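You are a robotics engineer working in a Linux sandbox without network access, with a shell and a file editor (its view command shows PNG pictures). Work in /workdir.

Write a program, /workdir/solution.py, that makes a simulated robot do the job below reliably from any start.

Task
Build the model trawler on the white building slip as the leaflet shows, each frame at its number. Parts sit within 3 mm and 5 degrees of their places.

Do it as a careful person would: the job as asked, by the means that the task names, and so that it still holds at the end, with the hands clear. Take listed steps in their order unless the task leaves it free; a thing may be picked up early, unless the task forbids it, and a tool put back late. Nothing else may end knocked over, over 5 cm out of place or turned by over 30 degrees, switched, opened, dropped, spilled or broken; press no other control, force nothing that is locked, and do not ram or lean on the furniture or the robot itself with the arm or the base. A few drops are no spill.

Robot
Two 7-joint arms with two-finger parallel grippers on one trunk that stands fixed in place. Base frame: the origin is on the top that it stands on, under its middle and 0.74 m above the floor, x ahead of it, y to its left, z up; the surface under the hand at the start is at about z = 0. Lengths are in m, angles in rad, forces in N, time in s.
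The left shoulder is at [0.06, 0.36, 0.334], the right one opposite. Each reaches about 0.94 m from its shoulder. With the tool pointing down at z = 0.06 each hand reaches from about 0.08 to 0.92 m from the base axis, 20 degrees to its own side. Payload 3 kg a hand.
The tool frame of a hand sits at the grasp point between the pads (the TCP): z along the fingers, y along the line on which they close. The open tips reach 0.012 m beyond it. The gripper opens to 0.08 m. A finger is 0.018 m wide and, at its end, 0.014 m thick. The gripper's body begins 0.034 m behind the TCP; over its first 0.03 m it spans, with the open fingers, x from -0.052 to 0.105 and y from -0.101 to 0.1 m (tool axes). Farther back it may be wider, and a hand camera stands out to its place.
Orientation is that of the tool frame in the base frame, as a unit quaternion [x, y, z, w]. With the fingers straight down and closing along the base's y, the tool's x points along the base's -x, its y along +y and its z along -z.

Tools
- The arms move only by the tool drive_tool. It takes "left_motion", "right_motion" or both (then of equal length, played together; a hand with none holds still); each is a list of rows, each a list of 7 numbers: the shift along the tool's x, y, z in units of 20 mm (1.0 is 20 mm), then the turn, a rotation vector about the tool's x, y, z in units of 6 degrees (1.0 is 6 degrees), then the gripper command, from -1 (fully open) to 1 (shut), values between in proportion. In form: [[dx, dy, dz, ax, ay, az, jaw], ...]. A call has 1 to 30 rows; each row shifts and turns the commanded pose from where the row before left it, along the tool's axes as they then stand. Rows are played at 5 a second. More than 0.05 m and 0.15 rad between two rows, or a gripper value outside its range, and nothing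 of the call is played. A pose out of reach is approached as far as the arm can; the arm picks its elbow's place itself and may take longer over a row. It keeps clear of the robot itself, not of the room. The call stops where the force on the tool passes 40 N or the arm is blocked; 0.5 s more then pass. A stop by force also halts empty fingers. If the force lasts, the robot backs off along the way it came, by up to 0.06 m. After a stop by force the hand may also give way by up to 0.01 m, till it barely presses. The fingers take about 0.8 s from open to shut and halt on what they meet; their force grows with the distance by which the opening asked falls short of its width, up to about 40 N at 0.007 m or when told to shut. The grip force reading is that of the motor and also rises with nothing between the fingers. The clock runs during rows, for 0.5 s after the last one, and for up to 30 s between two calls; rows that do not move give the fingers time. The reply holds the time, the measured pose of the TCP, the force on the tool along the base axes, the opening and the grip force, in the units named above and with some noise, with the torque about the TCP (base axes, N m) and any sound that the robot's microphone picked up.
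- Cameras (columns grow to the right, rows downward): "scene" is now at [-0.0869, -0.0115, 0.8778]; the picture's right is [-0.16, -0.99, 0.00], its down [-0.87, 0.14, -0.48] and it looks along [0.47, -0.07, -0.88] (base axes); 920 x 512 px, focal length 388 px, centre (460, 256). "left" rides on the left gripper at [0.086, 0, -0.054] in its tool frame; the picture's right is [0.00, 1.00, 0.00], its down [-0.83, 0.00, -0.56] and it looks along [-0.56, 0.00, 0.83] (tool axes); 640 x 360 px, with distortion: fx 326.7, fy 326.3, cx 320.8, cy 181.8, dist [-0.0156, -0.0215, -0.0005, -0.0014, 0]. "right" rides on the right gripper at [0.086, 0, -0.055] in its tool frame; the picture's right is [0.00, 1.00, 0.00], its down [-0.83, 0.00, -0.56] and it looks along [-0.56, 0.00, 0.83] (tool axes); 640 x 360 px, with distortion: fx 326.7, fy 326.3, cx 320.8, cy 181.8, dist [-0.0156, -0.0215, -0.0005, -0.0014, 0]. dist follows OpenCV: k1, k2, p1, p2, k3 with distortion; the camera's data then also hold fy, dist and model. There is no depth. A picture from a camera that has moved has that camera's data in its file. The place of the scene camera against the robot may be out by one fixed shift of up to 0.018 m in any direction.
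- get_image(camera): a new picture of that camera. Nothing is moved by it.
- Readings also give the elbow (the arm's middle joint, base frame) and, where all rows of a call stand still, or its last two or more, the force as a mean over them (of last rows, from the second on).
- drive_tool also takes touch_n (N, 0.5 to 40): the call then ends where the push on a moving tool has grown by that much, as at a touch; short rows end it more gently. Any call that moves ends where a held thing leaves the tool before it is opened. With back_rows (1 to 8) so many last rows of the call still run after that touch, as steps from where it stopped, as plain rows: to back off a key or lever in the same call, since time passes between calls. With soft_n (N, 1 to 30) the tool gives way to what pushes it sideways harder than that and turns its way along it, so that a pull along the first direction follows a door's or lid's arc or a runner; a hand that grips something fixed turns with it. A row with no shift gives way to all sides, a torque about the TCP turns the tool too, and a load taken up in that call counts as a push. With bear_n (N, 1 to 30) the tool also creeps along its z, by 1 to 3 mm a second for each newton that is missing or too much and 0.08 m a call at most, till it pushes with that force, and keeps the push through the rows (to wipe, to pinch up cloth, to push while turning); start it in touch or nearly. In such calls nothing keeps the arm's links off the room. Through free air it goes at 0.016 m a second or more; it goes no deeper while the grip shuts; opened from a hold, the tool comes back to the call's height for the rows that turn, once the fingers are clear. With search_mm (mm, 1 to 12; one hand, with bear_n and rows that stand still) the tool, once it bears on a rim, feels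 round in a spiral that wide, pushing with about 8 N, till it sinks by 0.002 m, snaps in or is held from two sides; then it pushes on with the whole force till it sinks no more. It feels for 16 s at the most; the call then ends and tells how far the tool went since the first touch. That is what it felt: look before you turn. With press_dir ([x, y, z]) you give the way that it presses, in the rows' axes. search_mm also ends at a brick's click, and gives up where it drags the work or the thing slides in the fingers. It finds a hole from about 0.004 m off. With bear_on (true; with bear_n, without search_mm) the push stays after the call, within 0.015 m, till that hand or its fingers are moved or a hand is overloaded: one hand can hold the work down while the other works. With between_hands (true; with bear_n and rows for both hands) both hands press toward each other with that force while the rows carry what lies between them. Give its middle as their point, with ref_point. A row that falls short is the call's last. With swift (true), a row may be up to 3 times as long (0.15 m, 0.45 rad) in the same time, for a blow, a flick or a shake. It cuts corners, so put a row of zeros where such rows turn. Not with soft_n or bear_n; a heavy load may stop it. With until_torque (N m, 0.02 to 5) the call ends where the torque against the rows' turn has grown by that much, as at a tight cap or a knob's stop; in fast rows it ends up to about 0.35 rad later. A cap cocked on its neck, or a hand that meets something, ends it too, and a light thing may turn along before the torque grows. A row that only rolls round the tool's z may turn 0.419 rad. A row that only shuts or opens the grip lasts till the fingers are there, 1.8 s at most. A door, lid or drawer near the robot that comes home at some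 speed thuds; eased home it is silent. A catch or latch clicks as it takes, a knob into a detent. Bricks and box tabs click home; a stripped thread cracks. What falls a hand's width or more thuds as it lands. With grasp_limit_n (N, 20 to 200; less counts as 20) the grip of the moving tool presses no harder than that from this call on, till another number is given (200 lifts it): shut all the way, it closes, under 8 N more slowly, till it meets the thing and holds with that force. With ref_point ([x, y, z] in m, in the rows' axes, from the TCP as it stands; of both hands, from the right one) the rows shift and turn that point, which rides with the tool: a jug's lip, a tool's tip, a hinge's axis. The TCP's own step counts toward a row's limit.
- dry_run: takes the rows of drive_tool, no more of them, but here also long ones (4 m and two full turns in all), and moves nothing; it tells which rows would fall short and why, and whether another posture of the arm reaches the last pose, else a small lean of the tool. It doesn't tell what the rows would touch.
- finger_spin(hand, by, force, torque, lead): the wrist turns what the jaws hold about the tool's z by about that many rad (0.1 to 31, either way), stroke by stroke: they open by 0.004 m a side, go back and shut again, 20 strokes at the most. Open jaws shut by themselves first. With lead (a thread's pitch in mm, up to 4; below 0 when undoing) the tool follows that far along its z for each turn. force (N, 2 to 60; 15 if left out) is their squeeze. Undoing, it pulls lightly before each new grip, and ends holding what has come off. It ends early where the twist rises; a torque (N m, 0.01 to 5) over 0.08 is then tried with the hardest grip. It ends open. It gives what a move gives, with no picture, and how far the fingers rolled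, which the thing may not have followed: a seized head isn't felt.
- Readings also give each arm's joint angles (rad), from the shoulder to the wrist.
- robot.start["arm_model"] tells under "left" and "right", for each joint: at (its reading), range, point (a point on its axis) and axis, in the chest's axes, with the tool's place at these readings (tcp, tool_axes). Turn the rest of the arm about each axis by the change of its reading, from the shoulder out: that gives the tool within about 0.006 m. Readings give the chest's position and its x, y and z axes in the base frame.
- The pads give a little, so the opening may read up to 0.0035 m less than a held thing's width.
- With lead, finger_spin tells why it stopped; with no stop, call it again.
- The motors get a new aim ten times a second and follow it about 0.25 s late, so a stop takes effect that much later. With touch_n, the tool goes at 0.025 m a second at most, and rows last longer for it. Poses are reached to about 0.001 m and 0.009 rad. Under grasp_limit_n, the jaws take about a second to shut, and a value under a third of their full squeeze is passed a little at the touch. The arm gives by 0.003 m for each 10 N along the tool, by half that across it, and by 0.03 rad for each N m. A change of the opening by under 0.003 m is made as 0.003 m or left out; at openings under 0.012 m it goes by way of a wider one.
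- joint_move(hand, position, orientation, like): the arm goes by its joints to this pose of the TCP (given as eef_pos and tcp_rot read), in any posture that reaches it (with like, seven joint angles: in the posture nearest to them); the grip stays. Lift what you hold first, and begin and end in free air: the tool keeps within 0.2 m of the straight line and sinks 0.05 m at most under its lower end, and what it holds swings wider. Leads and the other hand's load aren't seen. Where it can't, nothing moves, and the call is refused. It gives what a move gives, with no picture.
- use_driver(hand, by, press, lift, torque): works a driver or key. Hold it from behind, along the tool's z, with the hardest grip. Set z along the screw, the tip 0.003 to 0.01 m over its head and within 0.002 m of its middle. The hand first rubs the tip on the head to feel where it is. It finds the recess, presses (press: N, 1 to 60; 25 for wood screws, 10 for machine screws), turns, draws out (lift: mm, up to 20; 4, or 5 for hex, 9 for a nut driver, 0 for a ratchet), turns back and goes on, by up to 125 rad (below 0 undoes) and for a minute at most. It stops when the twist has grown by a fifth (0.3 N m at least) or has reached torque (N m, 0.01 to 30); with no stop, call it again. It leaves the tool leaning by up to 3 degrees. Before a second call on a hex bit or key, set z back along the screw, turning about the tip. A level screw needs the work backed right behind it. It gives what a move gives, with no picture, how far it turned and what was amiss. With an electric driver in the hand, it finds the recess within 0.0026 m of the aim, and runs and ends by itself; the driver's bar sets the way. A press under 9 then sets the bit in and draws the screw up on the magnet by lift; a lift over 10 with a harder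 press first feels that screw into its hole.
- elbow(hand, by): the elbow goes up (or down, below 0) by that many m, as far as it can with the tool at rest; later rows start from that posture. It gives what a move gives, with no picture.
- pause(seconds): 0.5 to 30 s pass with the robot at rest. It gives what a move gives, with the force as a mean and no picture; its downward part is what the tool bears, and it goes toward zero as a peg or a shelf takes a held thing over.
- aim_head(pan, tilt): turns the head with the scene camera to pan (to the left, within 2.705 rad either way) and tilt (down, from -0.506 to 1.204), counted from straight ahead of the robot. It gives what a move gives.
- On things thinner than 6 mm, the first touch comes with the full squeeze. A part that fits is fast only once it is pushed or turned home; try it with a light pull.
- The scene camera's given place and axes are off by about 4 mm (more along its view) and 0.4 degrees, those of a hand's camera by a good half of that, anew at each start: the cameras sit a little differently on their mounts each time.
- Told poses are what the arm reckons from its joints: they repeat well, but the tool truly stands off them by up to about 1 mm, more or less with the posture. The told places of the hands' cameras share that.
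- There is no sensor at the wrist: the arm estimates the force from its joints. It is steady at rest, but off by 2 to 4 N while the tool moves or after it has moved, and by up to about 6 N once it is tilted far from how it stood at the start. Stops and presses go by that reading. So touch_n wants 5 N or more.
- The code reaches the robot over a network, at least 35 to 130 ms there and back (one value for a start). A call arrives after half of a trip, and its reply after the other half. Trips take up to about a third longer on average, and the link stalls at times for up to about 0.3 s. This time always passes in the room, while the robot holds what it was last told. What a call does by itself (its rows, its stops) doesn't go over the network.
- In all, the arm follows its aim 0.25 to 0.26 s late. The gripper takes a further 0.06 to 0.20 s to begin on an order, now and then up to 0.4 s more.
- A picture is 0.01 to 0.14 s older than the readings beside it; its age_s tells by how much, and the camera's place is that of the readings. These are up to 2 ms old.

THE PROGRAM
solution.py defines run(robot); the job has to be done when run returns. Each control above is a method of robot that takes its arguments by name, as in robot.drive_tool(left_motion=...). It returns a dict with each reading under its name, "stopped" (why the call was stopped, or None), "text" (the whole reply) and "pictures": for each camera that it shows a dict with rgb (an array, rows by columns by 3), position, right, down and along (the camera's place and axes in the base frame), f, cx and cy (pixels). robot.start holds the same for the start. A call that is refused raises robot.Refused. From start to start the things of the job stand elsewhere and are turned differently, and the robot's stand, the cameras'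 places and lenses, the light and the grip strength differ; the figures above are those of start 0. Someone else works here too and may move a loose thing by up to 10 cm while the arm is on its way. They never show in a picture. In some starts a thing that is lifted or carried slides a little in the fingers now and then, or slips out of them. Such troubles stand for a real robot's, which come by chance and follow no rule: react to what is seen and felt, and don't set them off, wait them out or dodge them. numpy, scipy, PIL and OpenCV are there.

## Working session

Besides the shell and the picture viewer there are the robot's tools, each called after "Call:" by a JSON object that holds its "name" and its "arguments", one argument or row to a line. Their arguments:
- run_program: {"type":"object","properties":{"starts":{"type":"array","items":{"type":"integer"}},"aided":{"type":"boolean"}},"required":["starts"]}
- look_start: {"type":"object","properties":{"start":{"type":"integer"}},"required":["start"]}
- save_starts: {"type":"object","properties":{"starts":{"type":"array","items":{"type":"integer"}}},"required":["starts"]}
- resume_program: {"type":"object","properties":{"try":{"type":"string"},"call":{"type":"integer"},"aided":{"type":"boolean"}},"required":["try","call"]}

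Start 0 reads:
time_s: 0.0
left_eef_pos: [0.565, 0.1649, 0.2917]
left_tcp_rot: [0.0, 1.0, 0.0, 0.0]
left_contact_force: [0.0, 0.0, -0.1]
left_wrist_torque: [-0.01, 0.0, -0.01]
left_width: 0.08
left_grip_force: 0.0
left_joint angles: [0.291, 0.024, 0.079, 2.149, -0.003, 0.969, 0.372]
left_elbow: [0.1438, 0.3279, 0.648]
right_eef_pos: [0.4388, -0.3579, 0.3342]
right_tcp_rot: [0.0, 1.0, -0.002, -0.001]
right_contact_force: [-0.2, -0.2, -0.2]
right_wrist_torque: [0.01, -0.02, 0.0]
right_width: 0.08
right_grip_force: 0.1
right_joint angles: [0.003, -0.524, 0.003, 2.585, -0.003, 1.084, 0.007]
right_elbow: [-0.027, -0.3599, 0.649]
chest position: [-0.0, 0.0, 0.3341]
chest axes: [[1.0, 0.0, 0.0], [0.0, 1.0, 0.0], [0.0, 0.0, 1.0]]
head pan, tilt: [-0.157, 1.075]
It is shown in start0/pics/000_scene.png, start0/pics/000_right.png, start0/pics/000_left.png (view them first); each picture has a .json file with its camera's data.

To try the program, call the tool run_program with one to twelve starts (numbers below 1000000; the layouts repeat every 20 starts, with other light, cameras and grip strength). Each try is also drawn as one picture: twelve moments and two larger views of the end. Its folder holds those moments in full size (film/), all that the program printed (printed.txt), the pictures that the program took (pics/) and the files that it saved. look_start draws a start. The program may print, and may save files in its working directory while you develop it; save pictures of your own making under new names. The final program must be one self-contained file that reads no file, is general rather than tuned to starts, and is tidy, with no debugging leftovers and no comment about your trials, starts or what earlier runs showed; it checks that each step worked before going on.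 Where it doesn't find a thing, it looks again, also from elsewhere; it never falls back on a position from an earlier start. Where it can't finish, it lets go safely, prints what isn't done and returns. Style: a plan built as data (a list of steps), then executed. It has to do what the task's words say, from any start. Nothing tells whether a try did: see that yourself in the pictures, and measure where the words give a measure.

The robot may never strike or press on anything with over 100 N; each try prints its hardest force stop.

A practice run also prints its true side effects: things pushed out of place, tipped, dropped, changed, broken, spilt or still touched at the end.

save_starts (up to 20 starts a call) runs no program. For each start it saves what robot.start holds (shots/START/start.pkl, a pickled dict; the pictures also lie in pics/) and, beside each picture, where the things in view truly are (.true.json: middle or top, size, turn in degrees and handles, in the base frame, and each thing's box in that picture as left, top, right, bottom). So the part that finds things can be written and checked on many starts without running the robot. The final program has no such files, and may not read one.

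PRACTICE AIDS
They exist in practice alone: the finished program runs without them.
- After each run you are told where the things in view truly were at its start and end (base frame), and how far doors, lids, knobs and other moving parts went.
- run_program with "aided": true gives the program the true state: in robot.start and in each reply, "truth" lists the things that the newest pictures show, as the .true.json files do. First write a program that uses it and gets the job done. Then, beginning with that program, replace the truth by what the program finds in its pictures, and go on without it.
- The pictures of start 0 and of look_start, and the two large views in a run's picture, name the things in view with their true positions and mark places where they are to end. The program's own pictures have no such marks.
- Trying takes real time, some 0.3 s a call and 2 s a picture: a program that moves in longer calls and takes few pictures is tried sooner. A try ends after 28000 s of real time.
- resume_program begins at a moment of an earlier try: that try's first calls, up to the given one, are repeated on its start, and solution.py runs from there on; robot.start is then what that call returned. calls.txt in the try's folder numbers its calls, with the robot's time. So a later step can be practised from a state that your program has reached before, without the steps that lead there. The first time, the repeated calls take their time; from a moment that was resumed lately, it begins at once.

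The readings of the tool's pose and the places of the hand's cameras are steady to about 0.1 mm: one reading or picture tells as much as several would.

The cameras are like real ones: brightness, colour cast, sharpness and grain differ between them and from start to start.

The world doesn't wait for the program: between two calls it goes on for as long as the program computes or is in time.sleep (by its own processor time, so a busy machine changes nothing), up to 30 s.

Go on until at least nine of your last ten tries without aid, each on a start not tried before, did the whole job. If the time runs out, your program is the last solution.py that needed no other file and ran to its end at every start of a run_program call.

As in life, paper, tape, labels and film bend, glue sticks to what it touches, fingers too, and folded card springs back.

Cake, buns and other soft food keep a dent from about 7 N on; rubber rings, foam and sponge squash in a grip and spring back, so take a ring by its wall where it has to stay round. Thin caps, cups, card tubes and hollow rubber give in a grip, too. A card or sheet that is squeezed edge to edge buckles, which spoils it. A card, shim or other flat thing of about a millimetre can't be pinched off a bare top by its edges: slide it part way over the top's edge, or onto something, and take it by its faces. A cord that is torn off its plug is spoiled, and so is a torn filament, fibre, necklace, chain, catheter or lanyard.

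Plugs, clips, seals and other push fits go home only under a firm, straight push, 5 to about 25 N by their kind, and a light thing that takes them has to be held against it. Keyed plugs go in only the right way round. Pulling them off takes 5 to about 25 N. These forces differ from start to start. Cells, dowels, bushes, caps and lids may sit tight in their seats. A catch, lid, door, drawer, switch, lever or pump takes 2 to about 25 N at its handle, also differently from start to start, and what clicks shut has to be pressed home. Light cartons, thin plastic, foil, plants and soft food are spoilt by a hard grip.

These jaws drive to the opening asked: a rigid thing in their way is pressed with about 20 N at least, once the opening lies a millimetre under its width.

```bash
cd /workdir && ls -laR . | head -50 && cat start0/pics/*.json; nproc; free -g; python3 -V; python3 -c "import cv2, scipy, numpy; print(cv2.__version__, scipy.__version__, numpy.__version__)"; pip list 2>/dev/null
```

```text
.:
total 16
drwxr-xr-x  4 agent agent 4096 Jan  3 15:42 .
drwxr-xr-x 22 root  root  4096 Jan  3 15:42 ..
drwxr-xr-x  2 agent agent 4096 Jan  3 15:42 pics
drwxr-xr-x  3 agent agent 4096 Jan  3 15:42 start0

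./pics:
total 8
drwxr-xr-x 2 agent agent 4096 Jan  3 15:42 .
drwxr-xr-x 4 agent agent 4096 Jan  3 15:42 ..

./start0:
total 12
drwxr-xr-x 3 agent agent 4096 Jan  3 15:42 .
drwxr-xr-x 4 agent agent 4096 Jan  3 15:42 ..
drwxr-xr-x 2 agent agent 4096 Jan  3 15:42 pics

./start0/pics:
total 1272
drwxr-xr-x 2 agent agent   4096 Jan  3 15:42 .
drwxr-xr-x 3 agent agent   4096 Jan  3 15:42 ..
-rw-r--r-- 1 agent agent    274 Jan  1  1970 000_left.json
-rw-r--r-- 1 agent agent 320274 Jan  1  1970 000_left.png
-rw-r--r-- 1 agent agent    278 Jan  1  1970 000_right.json
-rw-r--r-- 1 agent agent 280867 Jan  1  1970 000_right.png
-rw-r--r-- 1 agent agent    199 Jan  1  1970 000_scene.json
-rw-r--r-- 1 agent agent 674773 Jan  1  1970 000_scene.png
{"position": [0.4793, 0.1654, 0.3464], "right": [0.0004, 1.0, 0.0002], "down": [0.8267, -0.0005, 0.5628], "along": [0.5628, -0.0, -0.8267], "f": 326.7, "cx": 320.8, "cy": 181.8, "fy": 326.3, "dist": [-0.0156, -0.0215, -0.0005, -0.0014, 0], "model": "radial", "age_s": 0.036}{"position": [0.3537, -0.3576, 0.3894], "right": [0.0004, 1.0, -0.0042], "down": [0.8277, 0.0021, 0.5613], "along": [0.5613, -0.0037, -0.8277], "f": 326.7, "cx": 320.8, "cy": 181.8, "fy": 326.3, "dist": [-0.0156, -0.0215, -0.0005, -0.0014, 0], "model": "radial", "age_s": 0.029}{"position": [-0.0869, -0.0115, 0.8778], "right": [-0.1558, -0.9878, 0.0], "down": [-0.8688, 0.137, -0.4759], "along": [0.4701, -0.0741, -0.8795], "f": 387.5, "cx": 460.0, "cy": 256.0, "age_s": 0.04}2
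               total        used        free      shared  buff/cache   available
Mem:               3           0           3           0           0           3
Swap:              0           0           0
Python 3.13.15
4.12.0 1.16.1 2.3.5
```

View /workdir/start0/pics/000_scene.png

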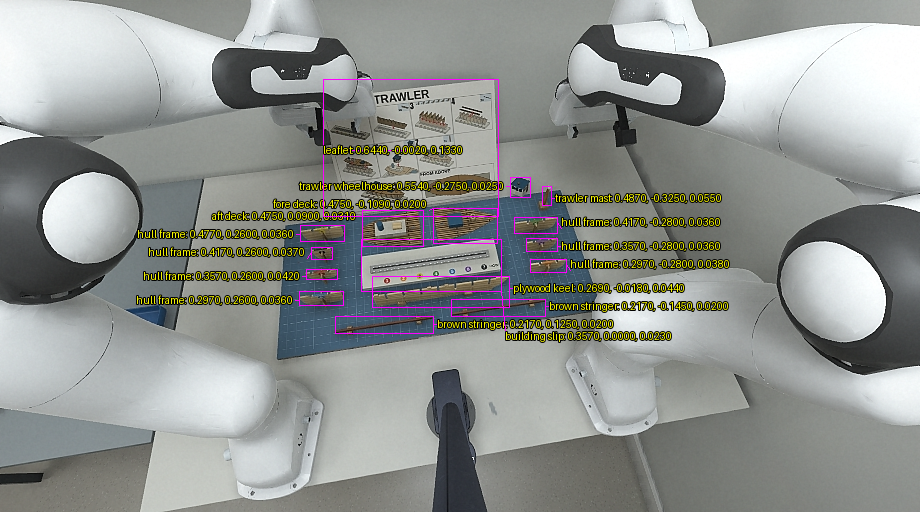

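View /workdir/start0/pics/000_right.png

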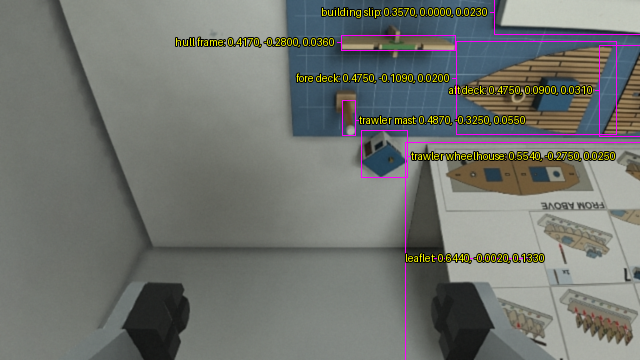

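View /workdir/start0/pics/000_left.png

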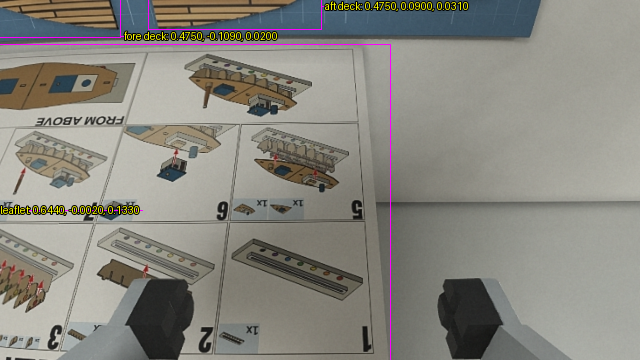

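Call:
{"name": "save_starts", "arguments": {
  "starts": [0,1,2,3,4,5,6,7,8,9,10,11,12,13,14,15,16,17,18,19]
}}

```text
shots/0: start.pkl, pics/000_scene.true.json, pics/000_right.true.json, pics/000_left.true.json
shots/1: start.pkl, pics/000_scene.true.json, pics/000_right.true.json, pics/000_left.true.json
shots/2: start.pkl, pics/000_scene.true.json, pics/000_right.true.json, pics/000_left.true.json
shots/3: start.pkl, pics/000_scene.true.json, pics/000_right.true.json, pics/000_left.true.json
shots/4: start.pkl, pics/000_scene.true.json, pics/000_right.true.json, pics/000_left.true.json
shots/5: start.pkl, pics/000_scene.true.json, pics/000_right.true.json, pics/000_left.true.json
shots/6: start.pkl, pics/000_scene.true.json, pics/000_right.true.json, pics/000_left.true.json
shots/7: start.pkl, pics/000_scene.true.json, pics/000_right.true.json, pics/000_left.true.json
shots/8: start.pkl, pics/000_scene.true.json, pics/000_right.true.json, pics/000_left.true.json
shots/9: start.pkl, pics/000_scene.true.json, pics/000_right.true.json, pics/000_left.true.json
shots/10: start.pkl, pics/000_scene.true.json, pics/000_right.true.json, pics/000_left.true.json
shots/11: start.pkl, pics/000_scene.true.json, pics/000_right.true.json, pics/000_left.true.json
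shots/12: start.pkl, pics/000_scene.true.json, pics/000_right.true.json, pics/000_left.true.json
shots/13: start.pkl, pics/000_scene.true.json, pics/000_right.true.json, pics/000_left.true.json
shots/14: start.pkl, pics/000_scene.true.json, pics/000_right.true.json, pics/000_left.true.json
shots/15: start.pkl, pics/000_scene.true.json, pics/000_right.true.json, pics/000_left.true.json
shots/16: start.pkl, pics/000_scene.true.json, pics/000_right.true.json, pics/000_left.true.json
shots/17: start.pkl, pics/000_scene.true.json, pics/000_right.true.json, pics/000_left.true.json
shots/18: start.pkl, pics/000_scene.true.json, pics/000_right.true.json, pics/000_left.true.json
shots/19: start.pkl, pics/000_scene.true.json, pics/000_right.true.json, pics/000_left.true.json
```

Call:
{"name": "look_start", "arguments": {
  "start": 1
}}

```text
time_s: 0.0
left_eef_pos: [0.5555, 0.0689, 0.343]
left_tcp_rot: [0.0, 1.0, 0.0, 0.0]
left_contact_force: [0.0, 0.0, 0.0]
left_wrist_torque: [0.0, -0.01, 0.0]
left_width: 0.0801
left_grip_force: 0.1
left_joint angles: [0.41, 0.073, 0.126, 1.95, -0.01, 1.121, 0.538]
left_elbow: [0.1521, 0.3091, 0.6429]
right_eef_pos: [0.5383, -0.3626, 0.2621]
right_tcp_rot: [0.0, 1.0, 0.0, 0.0]
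right_contact_force: [-0.1, 0.1, 0.0]
right_wrist_torque: [0.0, 0.06, -0.03]
right_width: 0.0801
right_grip_force: 0.1
right_joint angles: [-0.014, -0.113, 0.009, 2.396, 0.002, 0.86, -0.007]
right_elbow: [0.106, -0.3601, 0.657]
chest position: [-0.0002, -0.0, 0.3341]
chest axes: [[1.0, 0.0, 0.0], [0.0, 1.0, 0.0], [0.0, 0.0, 1.0]]
pictures: runs/002_start1/pics/000_scene.png, runs/002_start1/pics/000_right.png, runs/002_start1/pics/000_left.png
```

```bash
cd /workdir && ls -R shots/0 runs; cat shots/0/pics/000_scene.true.json; echo; python3 -c "
import pickle
d=pickle.load(open('shots/0/start.pkl','rb'))
for k,v in d.items():
    if k=='pictures':
        for c,p in v.items(): print(c,{a:(b if a!='rgb' else b.shape) for a,b in p.items()})
    else: print(k,':',v)
"
```

```text
runs:
002_start1

runs/002_start1:
pics

runs/002_start1/pics:
000_left.json
000_left.png
000_right.json
000_right.png
000_scene.json
000_scene.png

shots/0:
pics
start.pkl

shots/0/pics:
000_left.json
000_left.png
000_left.true.json
000_right.json
000_right.png
000_right.true.json
000_scene.json
000_scene.png
000_scene.true.json
{"time_s": 0.0, "things": [{"name": "plywood keel", "centre": [0.269, -0.018, 0.044], "size": [0.315, 0.004, 0.067], "yaw": -90.0, "tilt": 0, "foot_top_z": [0.01, 0.077], "box": [372, 276, 509, 307]}, {"name": "hull frame", "centre": [0.357, 0.26, 0.042], "size": [0.004, 0.068, 0.036], "yaw": 0.0, "tilt": 0, "foot_top_z": [0.024, 0.06], "box": [306, 269, 337, 279]}, {"name": "hull frame", "centre": [0.297, -0.28, 0.038], "size": [0.004, 0.086, 0.044], "yaw": 0.0, "tilt": 0, "foot_top_z": [0.016, 0.06], "box": [530, 259, 566, 272]}, {"name": "hull frame", "centre": [0.477, 0.26, 0.036], "size": [0.004, 0.1, 0.048], "yaw": 0.0, "tilt": 0, "foot_top_z": [0.012, 0.06], "box":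 [300, 225, 344, 241]}, {"name": "hull frame", "centre": [0.417, -0.28, 0.036], "size": [0.004, 0.108, 0.048], "yaw": 0.0, "tilt": 0, "foot_top_z": [0.012, 0.06], "box": [514, 217, 557, 233]}, {"name": "hull frame", "centre": [0.297, 0.26, 0.036], "size": [0.004, 0.094, 0.048], "yaw": 0.0, "tilt": 0, "foot_top_z": [0.012, 0.06], "box": [299, 291, 343, 305]}, {"name": "hull frame", "centre": [0.357, -0.28, 0.036], "size": [0.004, 0.076, 0.048], "yaw": 0.0, "tilt": 0, "foot_top_z": [0.012, 0.06], "box": [526, 238, 557, 251]}, {"name": "hull frame", "centre": [0.417, 0.26, 0.037], "size": [0.004, 0.044, 0.046], "yaw": 0.0, "tilt": 0, "foot_top_z": [0.014, 0.06], "box": [311, 247, 332, 259]}, {"name": "brown stringer", "centre": [0.217, 0.125, 0.02], "size": [0.225, 0.005, 0.01], "yaw": -90.0, "tilt": 0, "foot_top_z": [0.015, 0.025], "box": [335, 316, 433, 333]}, {"name": "brown stringer", "centre": [0.217, -0.145, 0.02], "size": [0.225, 0.005, 0.01], "yaw": -90.0, "tilt": 0, "foot_top_z": [0.015, 0.025], "box": [451, 299, 545, 316]}, {"name": "aft deck", "centre": [0.475, 0.09, 0.031], "size": [0.152, 0.11, 0.042], "yaw": -90.0, "tilt": 0, "foot_top_z": [0.01, 0.052], "box": [362, 210, 423, 246]}, {"name": "fore deck", "centre": [0.475, -0.109, 0.02], "size": [0.167, 0.11, 0.019], "yaw": -90.0, "tilt": 0, "foot_top_z": [0.01, 0.029], "box": [433, 208, 497, 243]}, {"name": "trawler wheelhouse", "centre": [0.554, -0.275, 0.025], "size": [0.042, 0.04, 0.038], "yaw": 135.0, "tilt": 15, "foot_top_z": [-0.001, 0.051], "box": [510, 177, 530, 197]}, {"name": "trawler mast", "centre": [0.487, -0.325, 0.055], "size": [0.01, 0.01, 0.09], "yaw": -90.0, "tilt": 0, "foot_top_z": [0.01, 0.1], "box": [542, 186, 551, 205]}, {"name": "leaflet", "centre": [0.644, -0.002, 0.133], "size": [0.42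, 0.193, 0.265], "yaw": -89.0, "tilt": 0, "foot_top_z": [0.0, 0.265], "box": [323, 79, 498, 216]}, {"name": "building slip", "centre": [0.357, 0.0, 0.023], "size": [0.34, 0.09, 0.026], "yaw": -90.0, "tilt": 0, "foot_top_z": [0.01, 0.036], "box": [361, 239, 501, 291]}]}
stopped : None
text : time_s: 0.0
left_eef_pos: [0.565, 0.1649, 0.2917]
left_tcp_rot: [0.0, 1.0, 0.0, 0.0]
left_contact_force: [0.0, 0.0, -0.1]
left_wrist_torque: [-0.01, 0.0, -0.01]
left_width: 0.08
left_grip_force: 0.0
left_joint angles: [0.291, 0.024, 0.079, 2.149, -0.003, 0.969, 0.372]
left_elbow: [0.1438, 0.3279, 0.648]
right_eef_pos: [0.4388, -0.3579, 0.3342]
right_tcp_rot: [0.0, 1.0, -0.002, -0.001]
right_contact_force: [-0.2, -0.2, -0.2]
right_wrist_torque: [0.01, -0.02, 0.0]
right_width: 0.08
right_grip_force: 0.1
right_joint angles: [0.003, -0.524, 0.003, 2.585, -0.003, 1.084, 0.007]
right_elbow: [-0.027, -0.3599, 0.649]
chest position: [-0.0, 0.0, 0.3341]
chest axes: [[1.0, 0.0, 0.0], [0.0, 1.0, 0.0], [0.0, 0.0, 1.0]]
head pan, tilt: [-0.157, 1.075]
time_s : 0.0
left_eef_pos : [0.565, 0.1649, 0.2917]
left_tcp_rot : [0.0, 1.0, 0.0, 0.0]
left_contact_force : [0.0, 0.0, -0.1]
left_wrist_torque : [-0.01, 0.0, -0.01]
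left_width : 0.08
left_grip_force : 0.0
left_joint angles : [0.291, 0.024, 0.079, 2.149, -0.003, 0.969, 0.372]
left_elbow : [0.1438, 0.3279, 0.648]
right_eef_pos : [0.4388, -0.3579, 0.3342]
right_tcp_rot : [0.0, 1.0, -0.002, -0.001]
right_contact_force : [-0.2, -0.2, -0.2]
right_wrist_torque : [0.01, -0.02, 0.0]
right_width : 0.08
right_grip_force : 0.1
right_joint angles : [0.003, -0.524, 0.003, 2.585, -0.003, 1.084, 0.007]
right_elbow : [-0.027, -0.3599, 0.649]
chest position : [-0.0, 0.0, 0.3341]
chest axes : [[1.0, 0.0, 0.0], [0.0, 1.0, 0.0], [0.0, 0.0, 1.0]]
head pan, tilt : [-0.157, 1.075]
scene {'position': array([-0.0869, -0.0115,  0.8778]), 'right': array([-0.1558, -0.9878,  0.    ]), 'down': array([-0.8688,  0.137 , -0.4759]), 'along': array([ 0.4701, -0.0741, -0.8795]), 'f': 387.5, 'cx': 460.0, 'cy': 256.0, 'age_s': 0.04, 'rgb': (512, 920, 3)}
right {'position': array([ 0.3537, -0.3576,  0.3894]), 'right': array([ 4.0e-04,  1.0e+00, -4.2e-03]), 'down': array([0.8277, 0.0021, 0.5613]), 'along': array([ 0.5613, -0.0037, -0.8277]), 'f': 326.7, 'cx': 320.8, 'cy': 181.8, 'fy': 326.3, 'dist': array([-0.0156, -0.0215, -0.0005, -0.0014,  0.    ]), 'model': 'radial', 'age_s': 0.029, 'rgb': (360, 640, 3)}
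left {'position': array([0.4793, 0.1654, 0.3464]), 'right': array([4.e-04, 1.e+00, 2.e-04]), 'down': array([ 8.267e-01, -5.000e-04,  5.628e-01]), 'along': array([ 0.5628, -0.    , -0.8267]), 'f': 326.7, 'cx': 320.8, 'cy': 181.8, 'fy': 326.3, 'dist': array([-0.0156, -0.0215, -0.0005, -0.0014,  0.    ]), 'model': 'radial', 'age_s': 0.036, 'rgb': (360, 640, 3)}
arm_model : {'left': {'at': [0.2913, 0.02409, 0.07802, 2.1478, -0.00297, 0.96953, 0.37088], 'range': [[-2.86234, 2.86234], [-1.72788, 1.72788], [-2.86234, 2.86234], [0.10472, 3.03687], [-2.86234, 2.86234], [-0.57596, 3.12414], [-3.64774, 2.07694]], 'point': [[0.06, 0.36, 0.0], [0.06, 0.36, 0.0], [0.0673, 0.3578, 0.3159], [0.1442, 0.328, 0.314], [0.483, 0.1967, 0.1648], [0.483, 0.1967, 0.1648], [0.565, 0.1648, 0.0578]], 'axis': [[0.0, 0.0, -1.0], [0.2872, 0.9579, 0.0], [-0.0231, 0.0069, -0.9997], [0.3609, 0.9326, -0.0019], [-0.7687, 0.2986, 0.5656], [0.3624, 0.932, 0.0005], [-0.0003, -0.0004, 1.0]], 'slides': [False, False, False, False, False, False, False], 'tcp': [0.5651, 0.1649, -0.0422], 'tool_axes': [[-1.0, -0.0001, -0.0003], [-0.0001, 1.0, 0.0004], [0.0003, 0.0004, -1.0]]}, 'right': {'at': [0.00401, -0.52447, 0.00314, 2.58431, -0.00297, 1.08298, 0.00768], 'range': [[-2.86234, 2.86234], [-1.72788, 1.72788], [-2.86234, 2.86234], [0.10472, 3.03687], [-2.86234, 2.86234], [-0.57596, 3.12414], [-3.64774, 2.07694]], 'point': [[0.06, -0.36, 0.0], [0.06, -0.36, 0.0], [-0.0982, -0.3606, 0.2736], [-0.0268, -0.3601, 0.3149], [0.3509, -0.3577, 0.2073], [0.3509, -0.3577, 0.2073], [0.4388, -0.3575, 0.1002]], 'axis': [[0.0, 0.0, 1.0], [-0.0039, 1.0, 0.0], [-0.5007, -0.002, 0.8656], [-0.0066, 1.0, -0.0016], [0.8827, 0.0051, -0.4699], [-0.008, 1.0, -0.0041], [-0.0013, -0.0041, -1.0]], 'slides': [False, False, False, False, False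, False, False], 'tcp': [0.4387, -0.3579, 0.0002], 'tool_axes': [[-1.0, -0.0003, 0.0013], [-0.0003, 1.0, -0.0041], [-0.0013, -0.0041, -1.0]]}}
```

View /workdir/runs/002_start1/pics/000_scene.png

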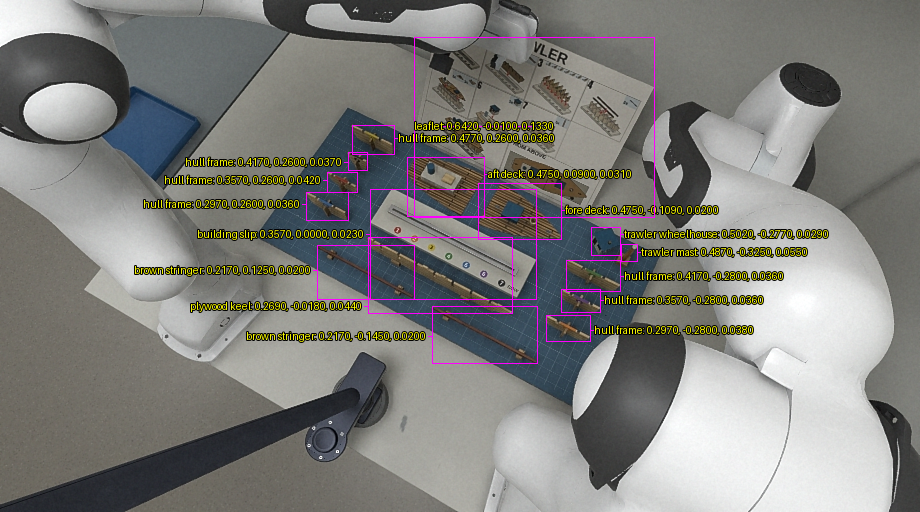

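```bash
cd /workdir && python3 -c "
import json,pickle
for s in range(20):
    t=json.load(open(f'shots/{s}/pics/000_scene.true.json'))['things']
    d=pickle.load(open(f'shots/{s}/start.pkl','rb'))
    print('==',s,d['left_eef_pos'],d['right_eef_pos'],d['head pan, tilt'],d['pictures']['scene']['position'],d['pictures']['scene']['f'],d['pictures']['left']['f'],d['pictures']['left']['rgb'].shape, d['chest position'])
    print('   ',' | '.join(f\"{x['name'].split()[-1][:5]} {x['centre'][0]:.3f} {x['centre'][1]:.3f} {x['yaw']:.0f}\"+(f\" w{x['size'][1]}\" if 'frame' in x['name'] else '')+(f\" t{x['tilt']}\" if x['tilt'] else '') for x in t))
"
```

```text
== 0 [0.565, 0.1649, 0.2917] [0.4388, -0.3579, 0.3342] [-0.157, 1.075] [-0.0869 -0.0115  0.8778] 387.5 326.7 (360, 640, 3) [-0.0, 0.0, 0.3341]
    keel 0.269 -0.018 -90 | frame 0.357 0.260 0 w0.068 | frame 0.297 -0.280 0 w0.086 | frame 0.477 0.260 0 w0.1 | frame 0.417 -0.280 0 w0.108 | frame 0.297 0.260 0 w0.094 | frame 0.357 -0.280 0 w0.076 | frame 0.417 0.260 0 w0.044 | strin 0.217 0.125 -90 | strin 0.217 -0.145 -90 | deck 0.475 0.090 -90 | deck 0.475 -0.109 -90 | wheel 0.554 -0.275 135 t15 | mast 0.487 -0.325 -90 | leafl 0.644 -0.002 -89 | slip 0.357 0.000 -90Traceback (most recent call last):
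  File "<string>", line 6, in <module>
    print('==',s,d['left_eef_pos'],d['right_eef_pos'],d['head pan, tilt'],d['pictures']['scene']['position'],d['pictures']['scene']['f'],d['pictures']['left']['f'],d['pictures']['left']['rgb'].shape, d['chest position'])
                                                      ~^^^^^^^^^^^^^^^^^^
KeyError: 'head pan, tilt'
```

```bash
cd /workdir && python3 -c "
from PIL import Image
ims=[Image.open(f'shots/{s}/pics/000_scene.png').resize((460,256)) for s in range(20)]
W=Image.new('RGB',(460*4,256*5))
for i,im in enumerate(ims): W.paste(im,((i%4)*460,(i//4)*256))
W.save('m_scene.png')
"
```

```text
(no output)
```

View /workdir/m_scene.png

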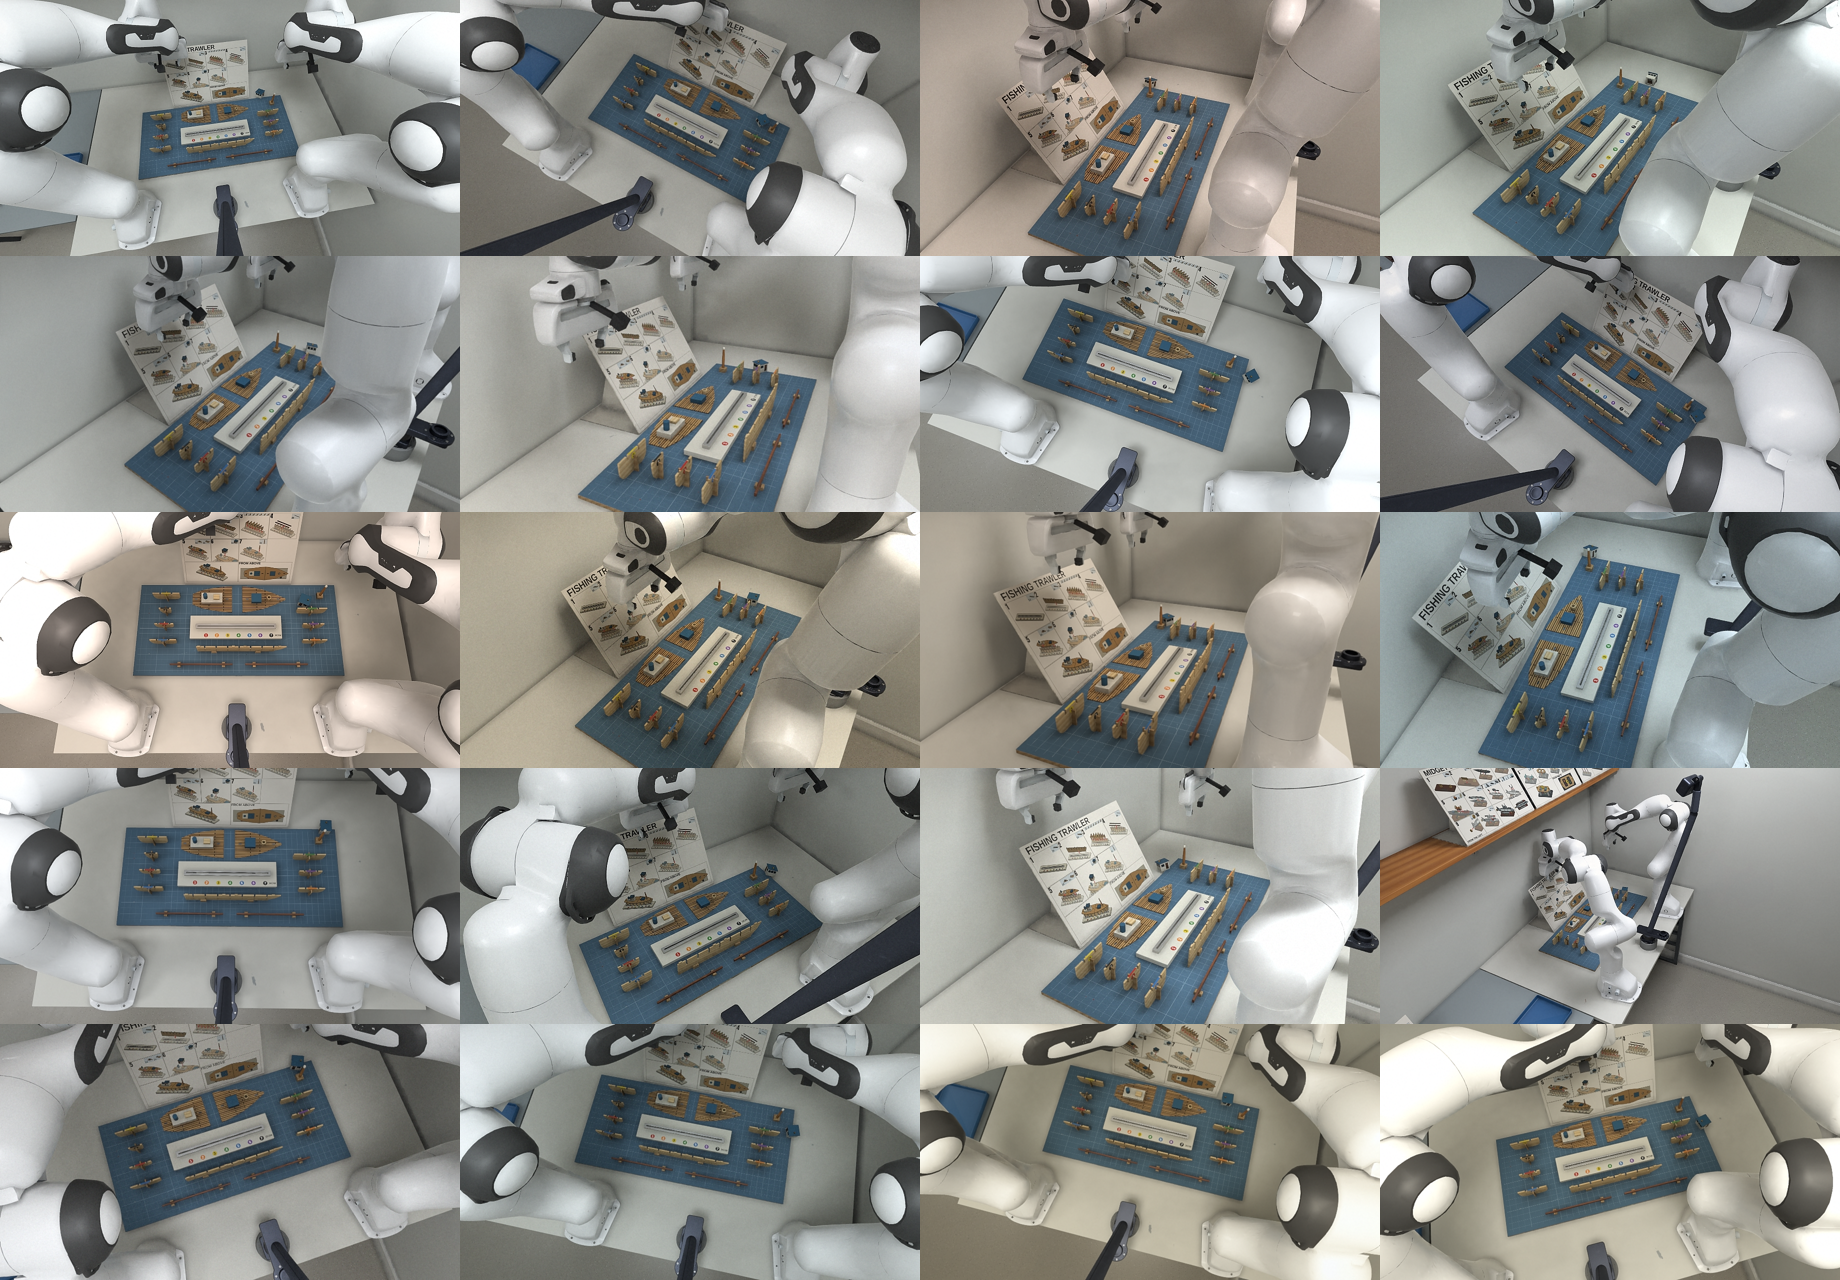

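```bash
cd /workdir && python3 -c "
import json,pickle
for s in range(20):
    t={}
    for c in ['scene','left','right']:
        for x in json.load(open(f'shots/{s}/pics/000_{c}.true.json'))['things']:
            t[(x['name'],tuple(x['centre']))]=x
    t=list(t.values())
    d=pickle.load(open(f'shots/{s}/start.pkl','rb'))
    print('==',s,d['left_eef_pos'],d['right_eef_pos'],d.get('head pan, tilt'),d['pictures']['scene']['position'],d['pictures']['scene']['f'],d['pictures']['left']['f'],d['pictures']['right']['f'],d['pictures']['left']['rgb'].shape, d['left_tcp_rot'],d['right_tcp_rot'])
    print('   ',' | '.join(f\"{x['name'].split()[-1][:2]} {x['centre'][0]*1000:.0f} {x['centre'][1]*1000:.0f} {x['yaw']:.0f}\"+(f\" w{x['size'][1]*1000:.0f}\" if 'frame' in x['name'] else '')+(f\" t{x['tilt']}\" if x['tilt'] else '') for x in t))
"
```

```text
== 0 [0.565, 0.1649, 0.2917] [0.4388, -0.3579, 0.3342] [-0.157, 1.075] [-0.0869 -0.0115  0.8778] 387.5 326.7 326.7 (360, 640, 3) [0.0, 1.0, 0.0, 0.0] [0.0, 1.0, -0.002, -0.001]
    ke 269 -18 -90 | fr 357 260 0 w68 | fr 297 -280 0 w86 | fr 477 260 0 w100 | fr 417 -280 0 w108 | fr 297 260 0 w94 | fr 357 -280 0 w76 | fr 417 260 0 w44 | st 217 125 -90 | st 217 -145 -90 | de 475 90 -90 | de 475 -109 -90 | wh 554 -275 135 t15 | ma 487 -325 -90 | le 644 -2 -89 | sl 357 0 -90
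== 1 [0.5555, 0.0689, 0.343] [0.5383, -0.3626, 0.2621] None [ 0.0293 -0.187   1.02  ] 523.7 326.7 326.7 (360, 640, 3) [0.0, 1.0, 0.0, 0.0] [0.0, 1.0, 0.0, 0.0]
    ke 269 -18 -90 | fr 357 260 0 w68 | fr 297 -280 0 w86 | fr 477 260 0 w100 | fr 417 -280 0 w108 | fr 297 260 0 w94 | fr 357 -280 0 w76 | fr 417 260 0 w44 | st 217 125 -90 | st 217 -145 -90 | de 475 90 -90 | de 475 -109 -90 | wh 502 -277 -130 | ma 487 -325 -90 | le 642 -10 -90 | sl 357 0 -90
== 2 [0.5049, 0.2651, 0.3247] [0.5631, -0.2436, 0.2894] None [0.069  0.7773 0.7042] 637.2 326.7 326.7 (360, 640, 3) [0.0, 1.0, 0.0, 0.001] [0.0, 1.0, 0.0, 0.0]
    ke 269 83 -90 | fr 357 360 0 w68 | fr 297 -180 0 w86 | fr 477 360 0 w100 | fr 417 -180 0 w108 | fr 297 360 0 w94 | fr 357 -180 0 w76 | fr 417 360 0 w44 | st 217 225 -90 | st 217 -45 -90 | de 475 190 -90 | de 475 -9 -90 | wh 519 -308 71 t19 | ma 487 -225 -90 | le 642 90 -90 | sl 357 100 -90
== 3 [0.4652, 0.2216, 0.3244] [0.6126, -0.2151, 0.2991] None [0.0037 0.6602 0.7299] 628.2 326.7 326.7 (360, 640, 3) [0.0, 1.0, 0.0, 0.0] [0.0, 1.0, 0.0, 0.0]
    ke 269 82 -90 | fr 357 360 0 w68 | fr 297 -180 0 w86 | fr 477 360 0 w100 | fr 417 -180 0 w108 | fr 297 360 0 w94 | fr 357 -180 0 w76 | fr 417 360 0 w44 | st 217 225 -90 | st 217 -45 -90 | de 475 190 -90 | de 475 -9 -90 | wh 401 -327 95 t86 | ma 487 -225 -90 | le 644 105 -90 | sl 357 100 -90
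== 4 [0.5794, 0.1987, 0.2689] [0.5892, -0.2809, 0.2509] None [-0.0032  0.7174  0.6777] 641.4 326.7 326.7 (360, 640, 3) [0.0, 1.0, 0.0, 0.001] [0.0, 1.0, 0.0, 0.0]
    ke 269 82 -90 | fr 357 360 0 w68 | fr 297 -180 0 w86 | fr 477 360 0 w100 | fr 417 -180 0 w108 | fr 297 360 0 w94 | fr 357 -180 0 w76 | fr 417 360 0 w44 | st 217 225 -90 | st 217 -45 -90 | de 475 190 -90 | de 475 -9 -90 | wh 380 -303 115 t18 | ma 487 -225 -90 | le 642 90 -90 | sl 357 100 -90
== 5 [0.5914, 0.3301, 0.2604] [0.628, -0.2456, 0.2983] None [0.1001 0.8563 0.4925] 701.2 326.7 326.7 (360, 640, 3) [0.0, 1.0, 0.0, 0.0] [0.001, 1.0, 0.0, -0.001]
    ke 269 82 -90 | fr 357 360 0 w68 | fr 297 -180 0 w86 | fr 477 360 0 w100 | fr 417 -180 0 w108 | fr 297 360 0 w94 | fr 357 -180 0 w76 | fr 417 360 0 w44 | st 217 225 -90 | st 217 -45 -90 | de 475 190 -90 | de 475 -9 -90 | wh 371 -287 54 | ma 487 -225 -90 | le 644 20 -90 | sl 357 100 -90
== 6 [0.5231, 0.2611, 0.2601] [0.625, -0.2818, 0.2985] None [ 0.0177 -0.0723  1.0434] 591.7 326.7 326.7 (360, 640, 3) [0.0, 1.0, 0.0, -0.002] [-0.001, 1.0, 0.0, 0.0]
    ke 269 83 -90 | fr 357 360 0 w68 | fr 297 -180 0 w86 | fr 477 360 0 w100 | fr 417 -180 0 w108 | fr 297 360 0 w94 | fr 357 -180 0 w76 | fr 417 360 0 w44 | st 217 225 -90 | st 217 -45 -90 | de 475 190 -90 | de 475 -9 -90 | wh 467 -308 140 t14 | ma 487 -225 -90 | le 642 90 -90 | sl 357 100 -90
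== 7 [0.5986, 0.248, 0.2665] [0.5952, -0.1905, 0.3433] None [ 0.0398 -0.1908  0.9973] 535.1 326.7 326.7 (360, 640, 3) [0.0, 1.0, 0.0, 0.001] [0.0, 1.0, 0.0, -0.001]
    ke 269 82 -90 | fr 357 360 0 w68 | fr 297 -180 0 w86 | fr 477 360 0 w100 | fr 417 -180 0 w108 | fr 297 360 0 w94 | fr 357 -180 0 w76 | fr 417 360 0 w44 | st 217 225 -90 | st 217 -45 -90 | de 475 190 -90 | de 475 -9 -90 | wh 474 -275 158 | ma 487 -225 -90 | le 642 90 -90 | sl 357 100 -90
== 8 [0.5815, 0.0725, 0.3334] [0.4601, -0.3723, 0.2775] None [0.0236 0.0119 1.0054] 559.7 326.7 326.7 (360, 640, 3) [-0.001, 1.0, 0.0, 0.001] [-0.001, 1.0, 0.0, 0.0]
    ke 269 -17 -90 | fr 357 260 0 w68 | fr 297 -280 0 w86 | fr 477 260 0 w100 | fr 417 -280 0 w108 | fr 297 260 0 w94 | fr 357 -280 0 w76 | fr 417 260 0 w44 | st 217 125 -90 | st 217 -145 -90 | de 475 90 -90 | de 475 -109 -90 | wh 461 -262 -112 | ma 487 -325 -90 | le 642 -10 -90 | sl 357 0 -90
== 9 [0.4873, 0.1991, 0.2811] [0.625, -0.2681, 0.2954] None [0.0214 0.7086 0.7554] 659.3 326.7 326.7 (360, 640, 3) [0.0, 1.0, 0.0, 0.0] [0.0, 1.0, 0.0, 0.0]
    ke 269 82 -90 | fr 357 360 0 w68 | fr 297 -180 0 w86 | fr 477 360 0 w100 | fr 417 -180 0 w108 | fr 297 360 0 w94 | fr 357 -180 0 w76 | fr 417 360 0 w44 | st 217 225 -90 | st 217 -45 -90 | de 475 190 -90 | de 475 -9 -90 | wh 366 -275 -169 | ma 487 -225 -90 | le 646 73 -90 | sl 357 100 -90
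== 10 [0.5583, 0.2021, 0.3214] [0.5874, -0.2568, 0.3046] None [0.0977 0.8703 0.4893] 703.4 326.7 326.7 (360, 640, 3) [0.001, 1.0, 0.0, 0.0] [0.0, 1.0, 0.0, 0.0]
    ke 269 82 -90 | fr 357 360 0 w68 | fr 297 -180 0 w86 | fr 477 360 0 w100 | fr 417 -180 0 w108 | fr 297 360 0 w94 | fr 357 -180 0 w76 | fr 417 360 0 w44 | st 217 225 -90 | st 217 -45 -90 | de 475 190 -90 | de 475 -9 -90 | wh 480 -272 151 | ma 487 -225 -90 | le 642 90 -90 | sl 357 100 -90
== 11 [0.4864, 0.2135, 0.3336] [0.5719, -0.1952, 0.3314] None [0.1386 0.671  0.8359] 703.4 326.7 326.7 (360, 640, 3) [0.0, 1.0, 0.001, -0.001] [0.001, 1.0, 0.001, 0.001]
    ke 269 82 -90 | fr 357 360 0 w68 | fr 297 -180 0 w86 | fr 477 360 0 w100 | fr 417 -180 0 w108 | fr 297 360 0 w94 | fr 357 -180 0 w76 | fr 417 360 0 w44 | st 217 225 -90 | st 217 -45 -90 | de 475 190 -90 | de 475 -9 -90 | wh 510 -305 -107 t19 | ma 487 -225 -90 | le 649 97 -90 | sl 357 100 -90
== 12 [0.6004, 0.1468, 0.2726] [0.5263, -0.3642, 0.346] None [ 0.0135 -0.0115  1.0435] 628.6 326.7 326.7 (360, 640, 3) [0.0, 1.0, 0.0, 0.0] [-0.001, 1.0, 0.0, 0.0]
    ke 269 -17 -90 | fr 357 260 0 w68 | fr 297 -280 0 w86 | fr 477 260 0 w100 | fr 417 -280 0 w108 | fr 297 260 0 w94 | fr 357 -280 0 w76 | fr 417 260 0 w44 | st 217 125 -90 | st 217 -145 -90 | de 475 90 -90 | de 475 -109 -90 | wh 535 -348 -2 | ma 487 -325 -90 | le 642 -10 -90 | sl 357 0 -90
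== 13 [0.5562, -0.0632, 0.3402] [0.4695, -0.5113, 0.3605] None [-0.1708  0.2418  0.8719] 624.0 326.7 326.7 (360, 640, 3) [0.0, 1.0, 0.0, 0.0] [0.0, 1.0, 0.0, 0.0]
    ke 269 -118 -90 | fr 357 160 0 w68 | fr 297 -380 0 w86 | fr 477 160 0 w100 | fr 417 -380 0 w108 | fr 297 160 0 w94 | fr 357 -380 0 w76 | fr 417 160 0 w44 | st 217 25 -90 | st 217 -245 -90 | de 475 -10 -90 | de 475 -209 -90 | wh 477 -506 148 t16 | ma 487 -425 -90 | le 644 -69 -89 | sl 357 -100 -90
== 14 [0.6555, 0.1991, 0.3449] [0.453, -0.2598, 0.2518] None [0.0711 0.7559 0.6187] 674.3 326.7 326.7 (360, 640, 3) [0.001, 1.0, 0.0, 0.0] [0.001, 1.0, 0.0, 0.0]
    ke 269 32 -90 | fr 357 310 0 w68 | fr 297 -230 0 w86 | fr 477 310 0 w100 | fr 417 -230 0 w108 | fr 297 310 0 w94 | fr 357 -230 0 w76 | fr 417 310 0 w44 | st 217 175 -90 | st 217 -95 -90 | de 475 140 -90 | de 475 -59 -90 | wh 556 -238 54 t15 | ma 487 -275 -90 | le 645 48 -91 | sl 357 50 -90
== 15 [0.6478, -0.0356, 0.289] [0.4624, -0.4631, 0.329] None [-0.4749  1.4541  1.3722] 703.4 326.7 326.7 (360, 640, 3) [-0.001, 1.0, 0.0, 0.0] [-0.001, 1.0, 0.0, 0.0]
    ke 269 -67 -90 | fr 357 210 0 w68 | fr 297 -330 0 w86 | fr 477 210 0 w100 | fr 417 -330 0 w108 | fr 297 210 0 w94 | fr 357 -330 0 w76 | fr 417 210 0 w44 | st 217 -195 -90 | de 475 40 -90 | de 475 -159 -90 | wh 339 -421 -76 | ma 487 -375 -90 | le 642 -60 -90 | sl 357 -50 -90 | bo 357 -60 -90
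== 16 [0.6443, 0.2476, 0.353] [0.522, -0.295, 0.2753] None [0.117  0.1004 1.0488] 652.5 326.7 326.7 (360, 640, 3) [0.001, 1.0, 0.001, 0.0] [0.0, 1.0, 0.0, 0.0]
    ke 269 32 -90 | fr 357 310 0 w68 | fr 297 -230 0 w86 | fr 477 310 0 w100 | fr 417 -230 0 w108 | fr 297 310 0 w94 | fr 357 -230 0 w76 | fr 417 310 0 w44 | st 217 175 -90 | st 217 -95 -90 | de 475 140 -90 | de 475 -59 -90 | wh 536 -282 -114 | ma 487 -275 -90 | le 642 40 -90
== 17 [0.5356, 0.1849, 0.3575] [0.5703, -0.2246, 0.2514] None [0.0308 0.0051 1.0281] 581.3 326.7 326.7 (360, 640, 3) [0.0, 1.0, 0.0, -0.001] [0.0, 1.0, 0.0, 0.0]
    ke 269 82 -90 | fr 357 360 0 w68 | fr 297 -180 0 w86 | fr 477 360 0 w100 | fr 417 -180 0 w108 | fr 297 360 0 w94 | fr 357 -180 0 w76 | fr 417 360 0 w44 | st 217 225 -90 | st 217 -45 -90 | de 475 190 -90 | de 475 -9 -90 | wh 441 -286 -166 | ma 487 -225 -90 | le 642 90 -90 | sl 357 100 -90
== 18 [0.5382, 0.1327, 0.3226] [0.5788, -0.3295, 0.2557] None [ 0.0867 -0.0794  1.0485] 566.9 326.7 326.7 (360, 640, 3) [-0.001, 1.0, -0.001, 0.001] [-0.001, 1.0, 0.0, 0.0]
    ke 269 -17 -90 | fr 357 260 0 w68 | fr 297 -280 0 w86 | fr 477 260 0 w100 | fr 417 -280 0 w108 | fr 297 260 0 w94 | fr 357 -280 0 w76 | fr 417 260 0 w44 | st 217 125 -90 | st 217 -145 -90 | de 475 90 -90 | de 475 -109 -90 | wh 536 -257 93 | ma 487 -325 -90 | le 642 -10 -90 | sl 357 0 -90
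== 19 [0.5314, -0.0757, 0.3609] [0.439, -0.4774, 0.337] None [-0.0341 -0.0124  1.0074] 602.6 326.7 326.7 (360, 640, 3) [-0.001, 1.0, 0.0, 0.0] [-0.001, 1.0, 0.0, 0.0]
    ke 269 -117 -90 | fr 357 160 0 w68 | fr 297 -380 0 w86 | fr 477 160 0 w100 | fr 417 -380 0 w108 | fr 297 160 0 w94 | fr 357 -380 0 w76 | fr 417 160 0 w44 | st 217 25 -90 | st 217 -245 -90 | de 475 -10 -90 | de 475 -209 -90 | wh 405 -488 103 | ma 487 -425 -90 | le 645 -146 -89 | sl 357 -100 -90
```

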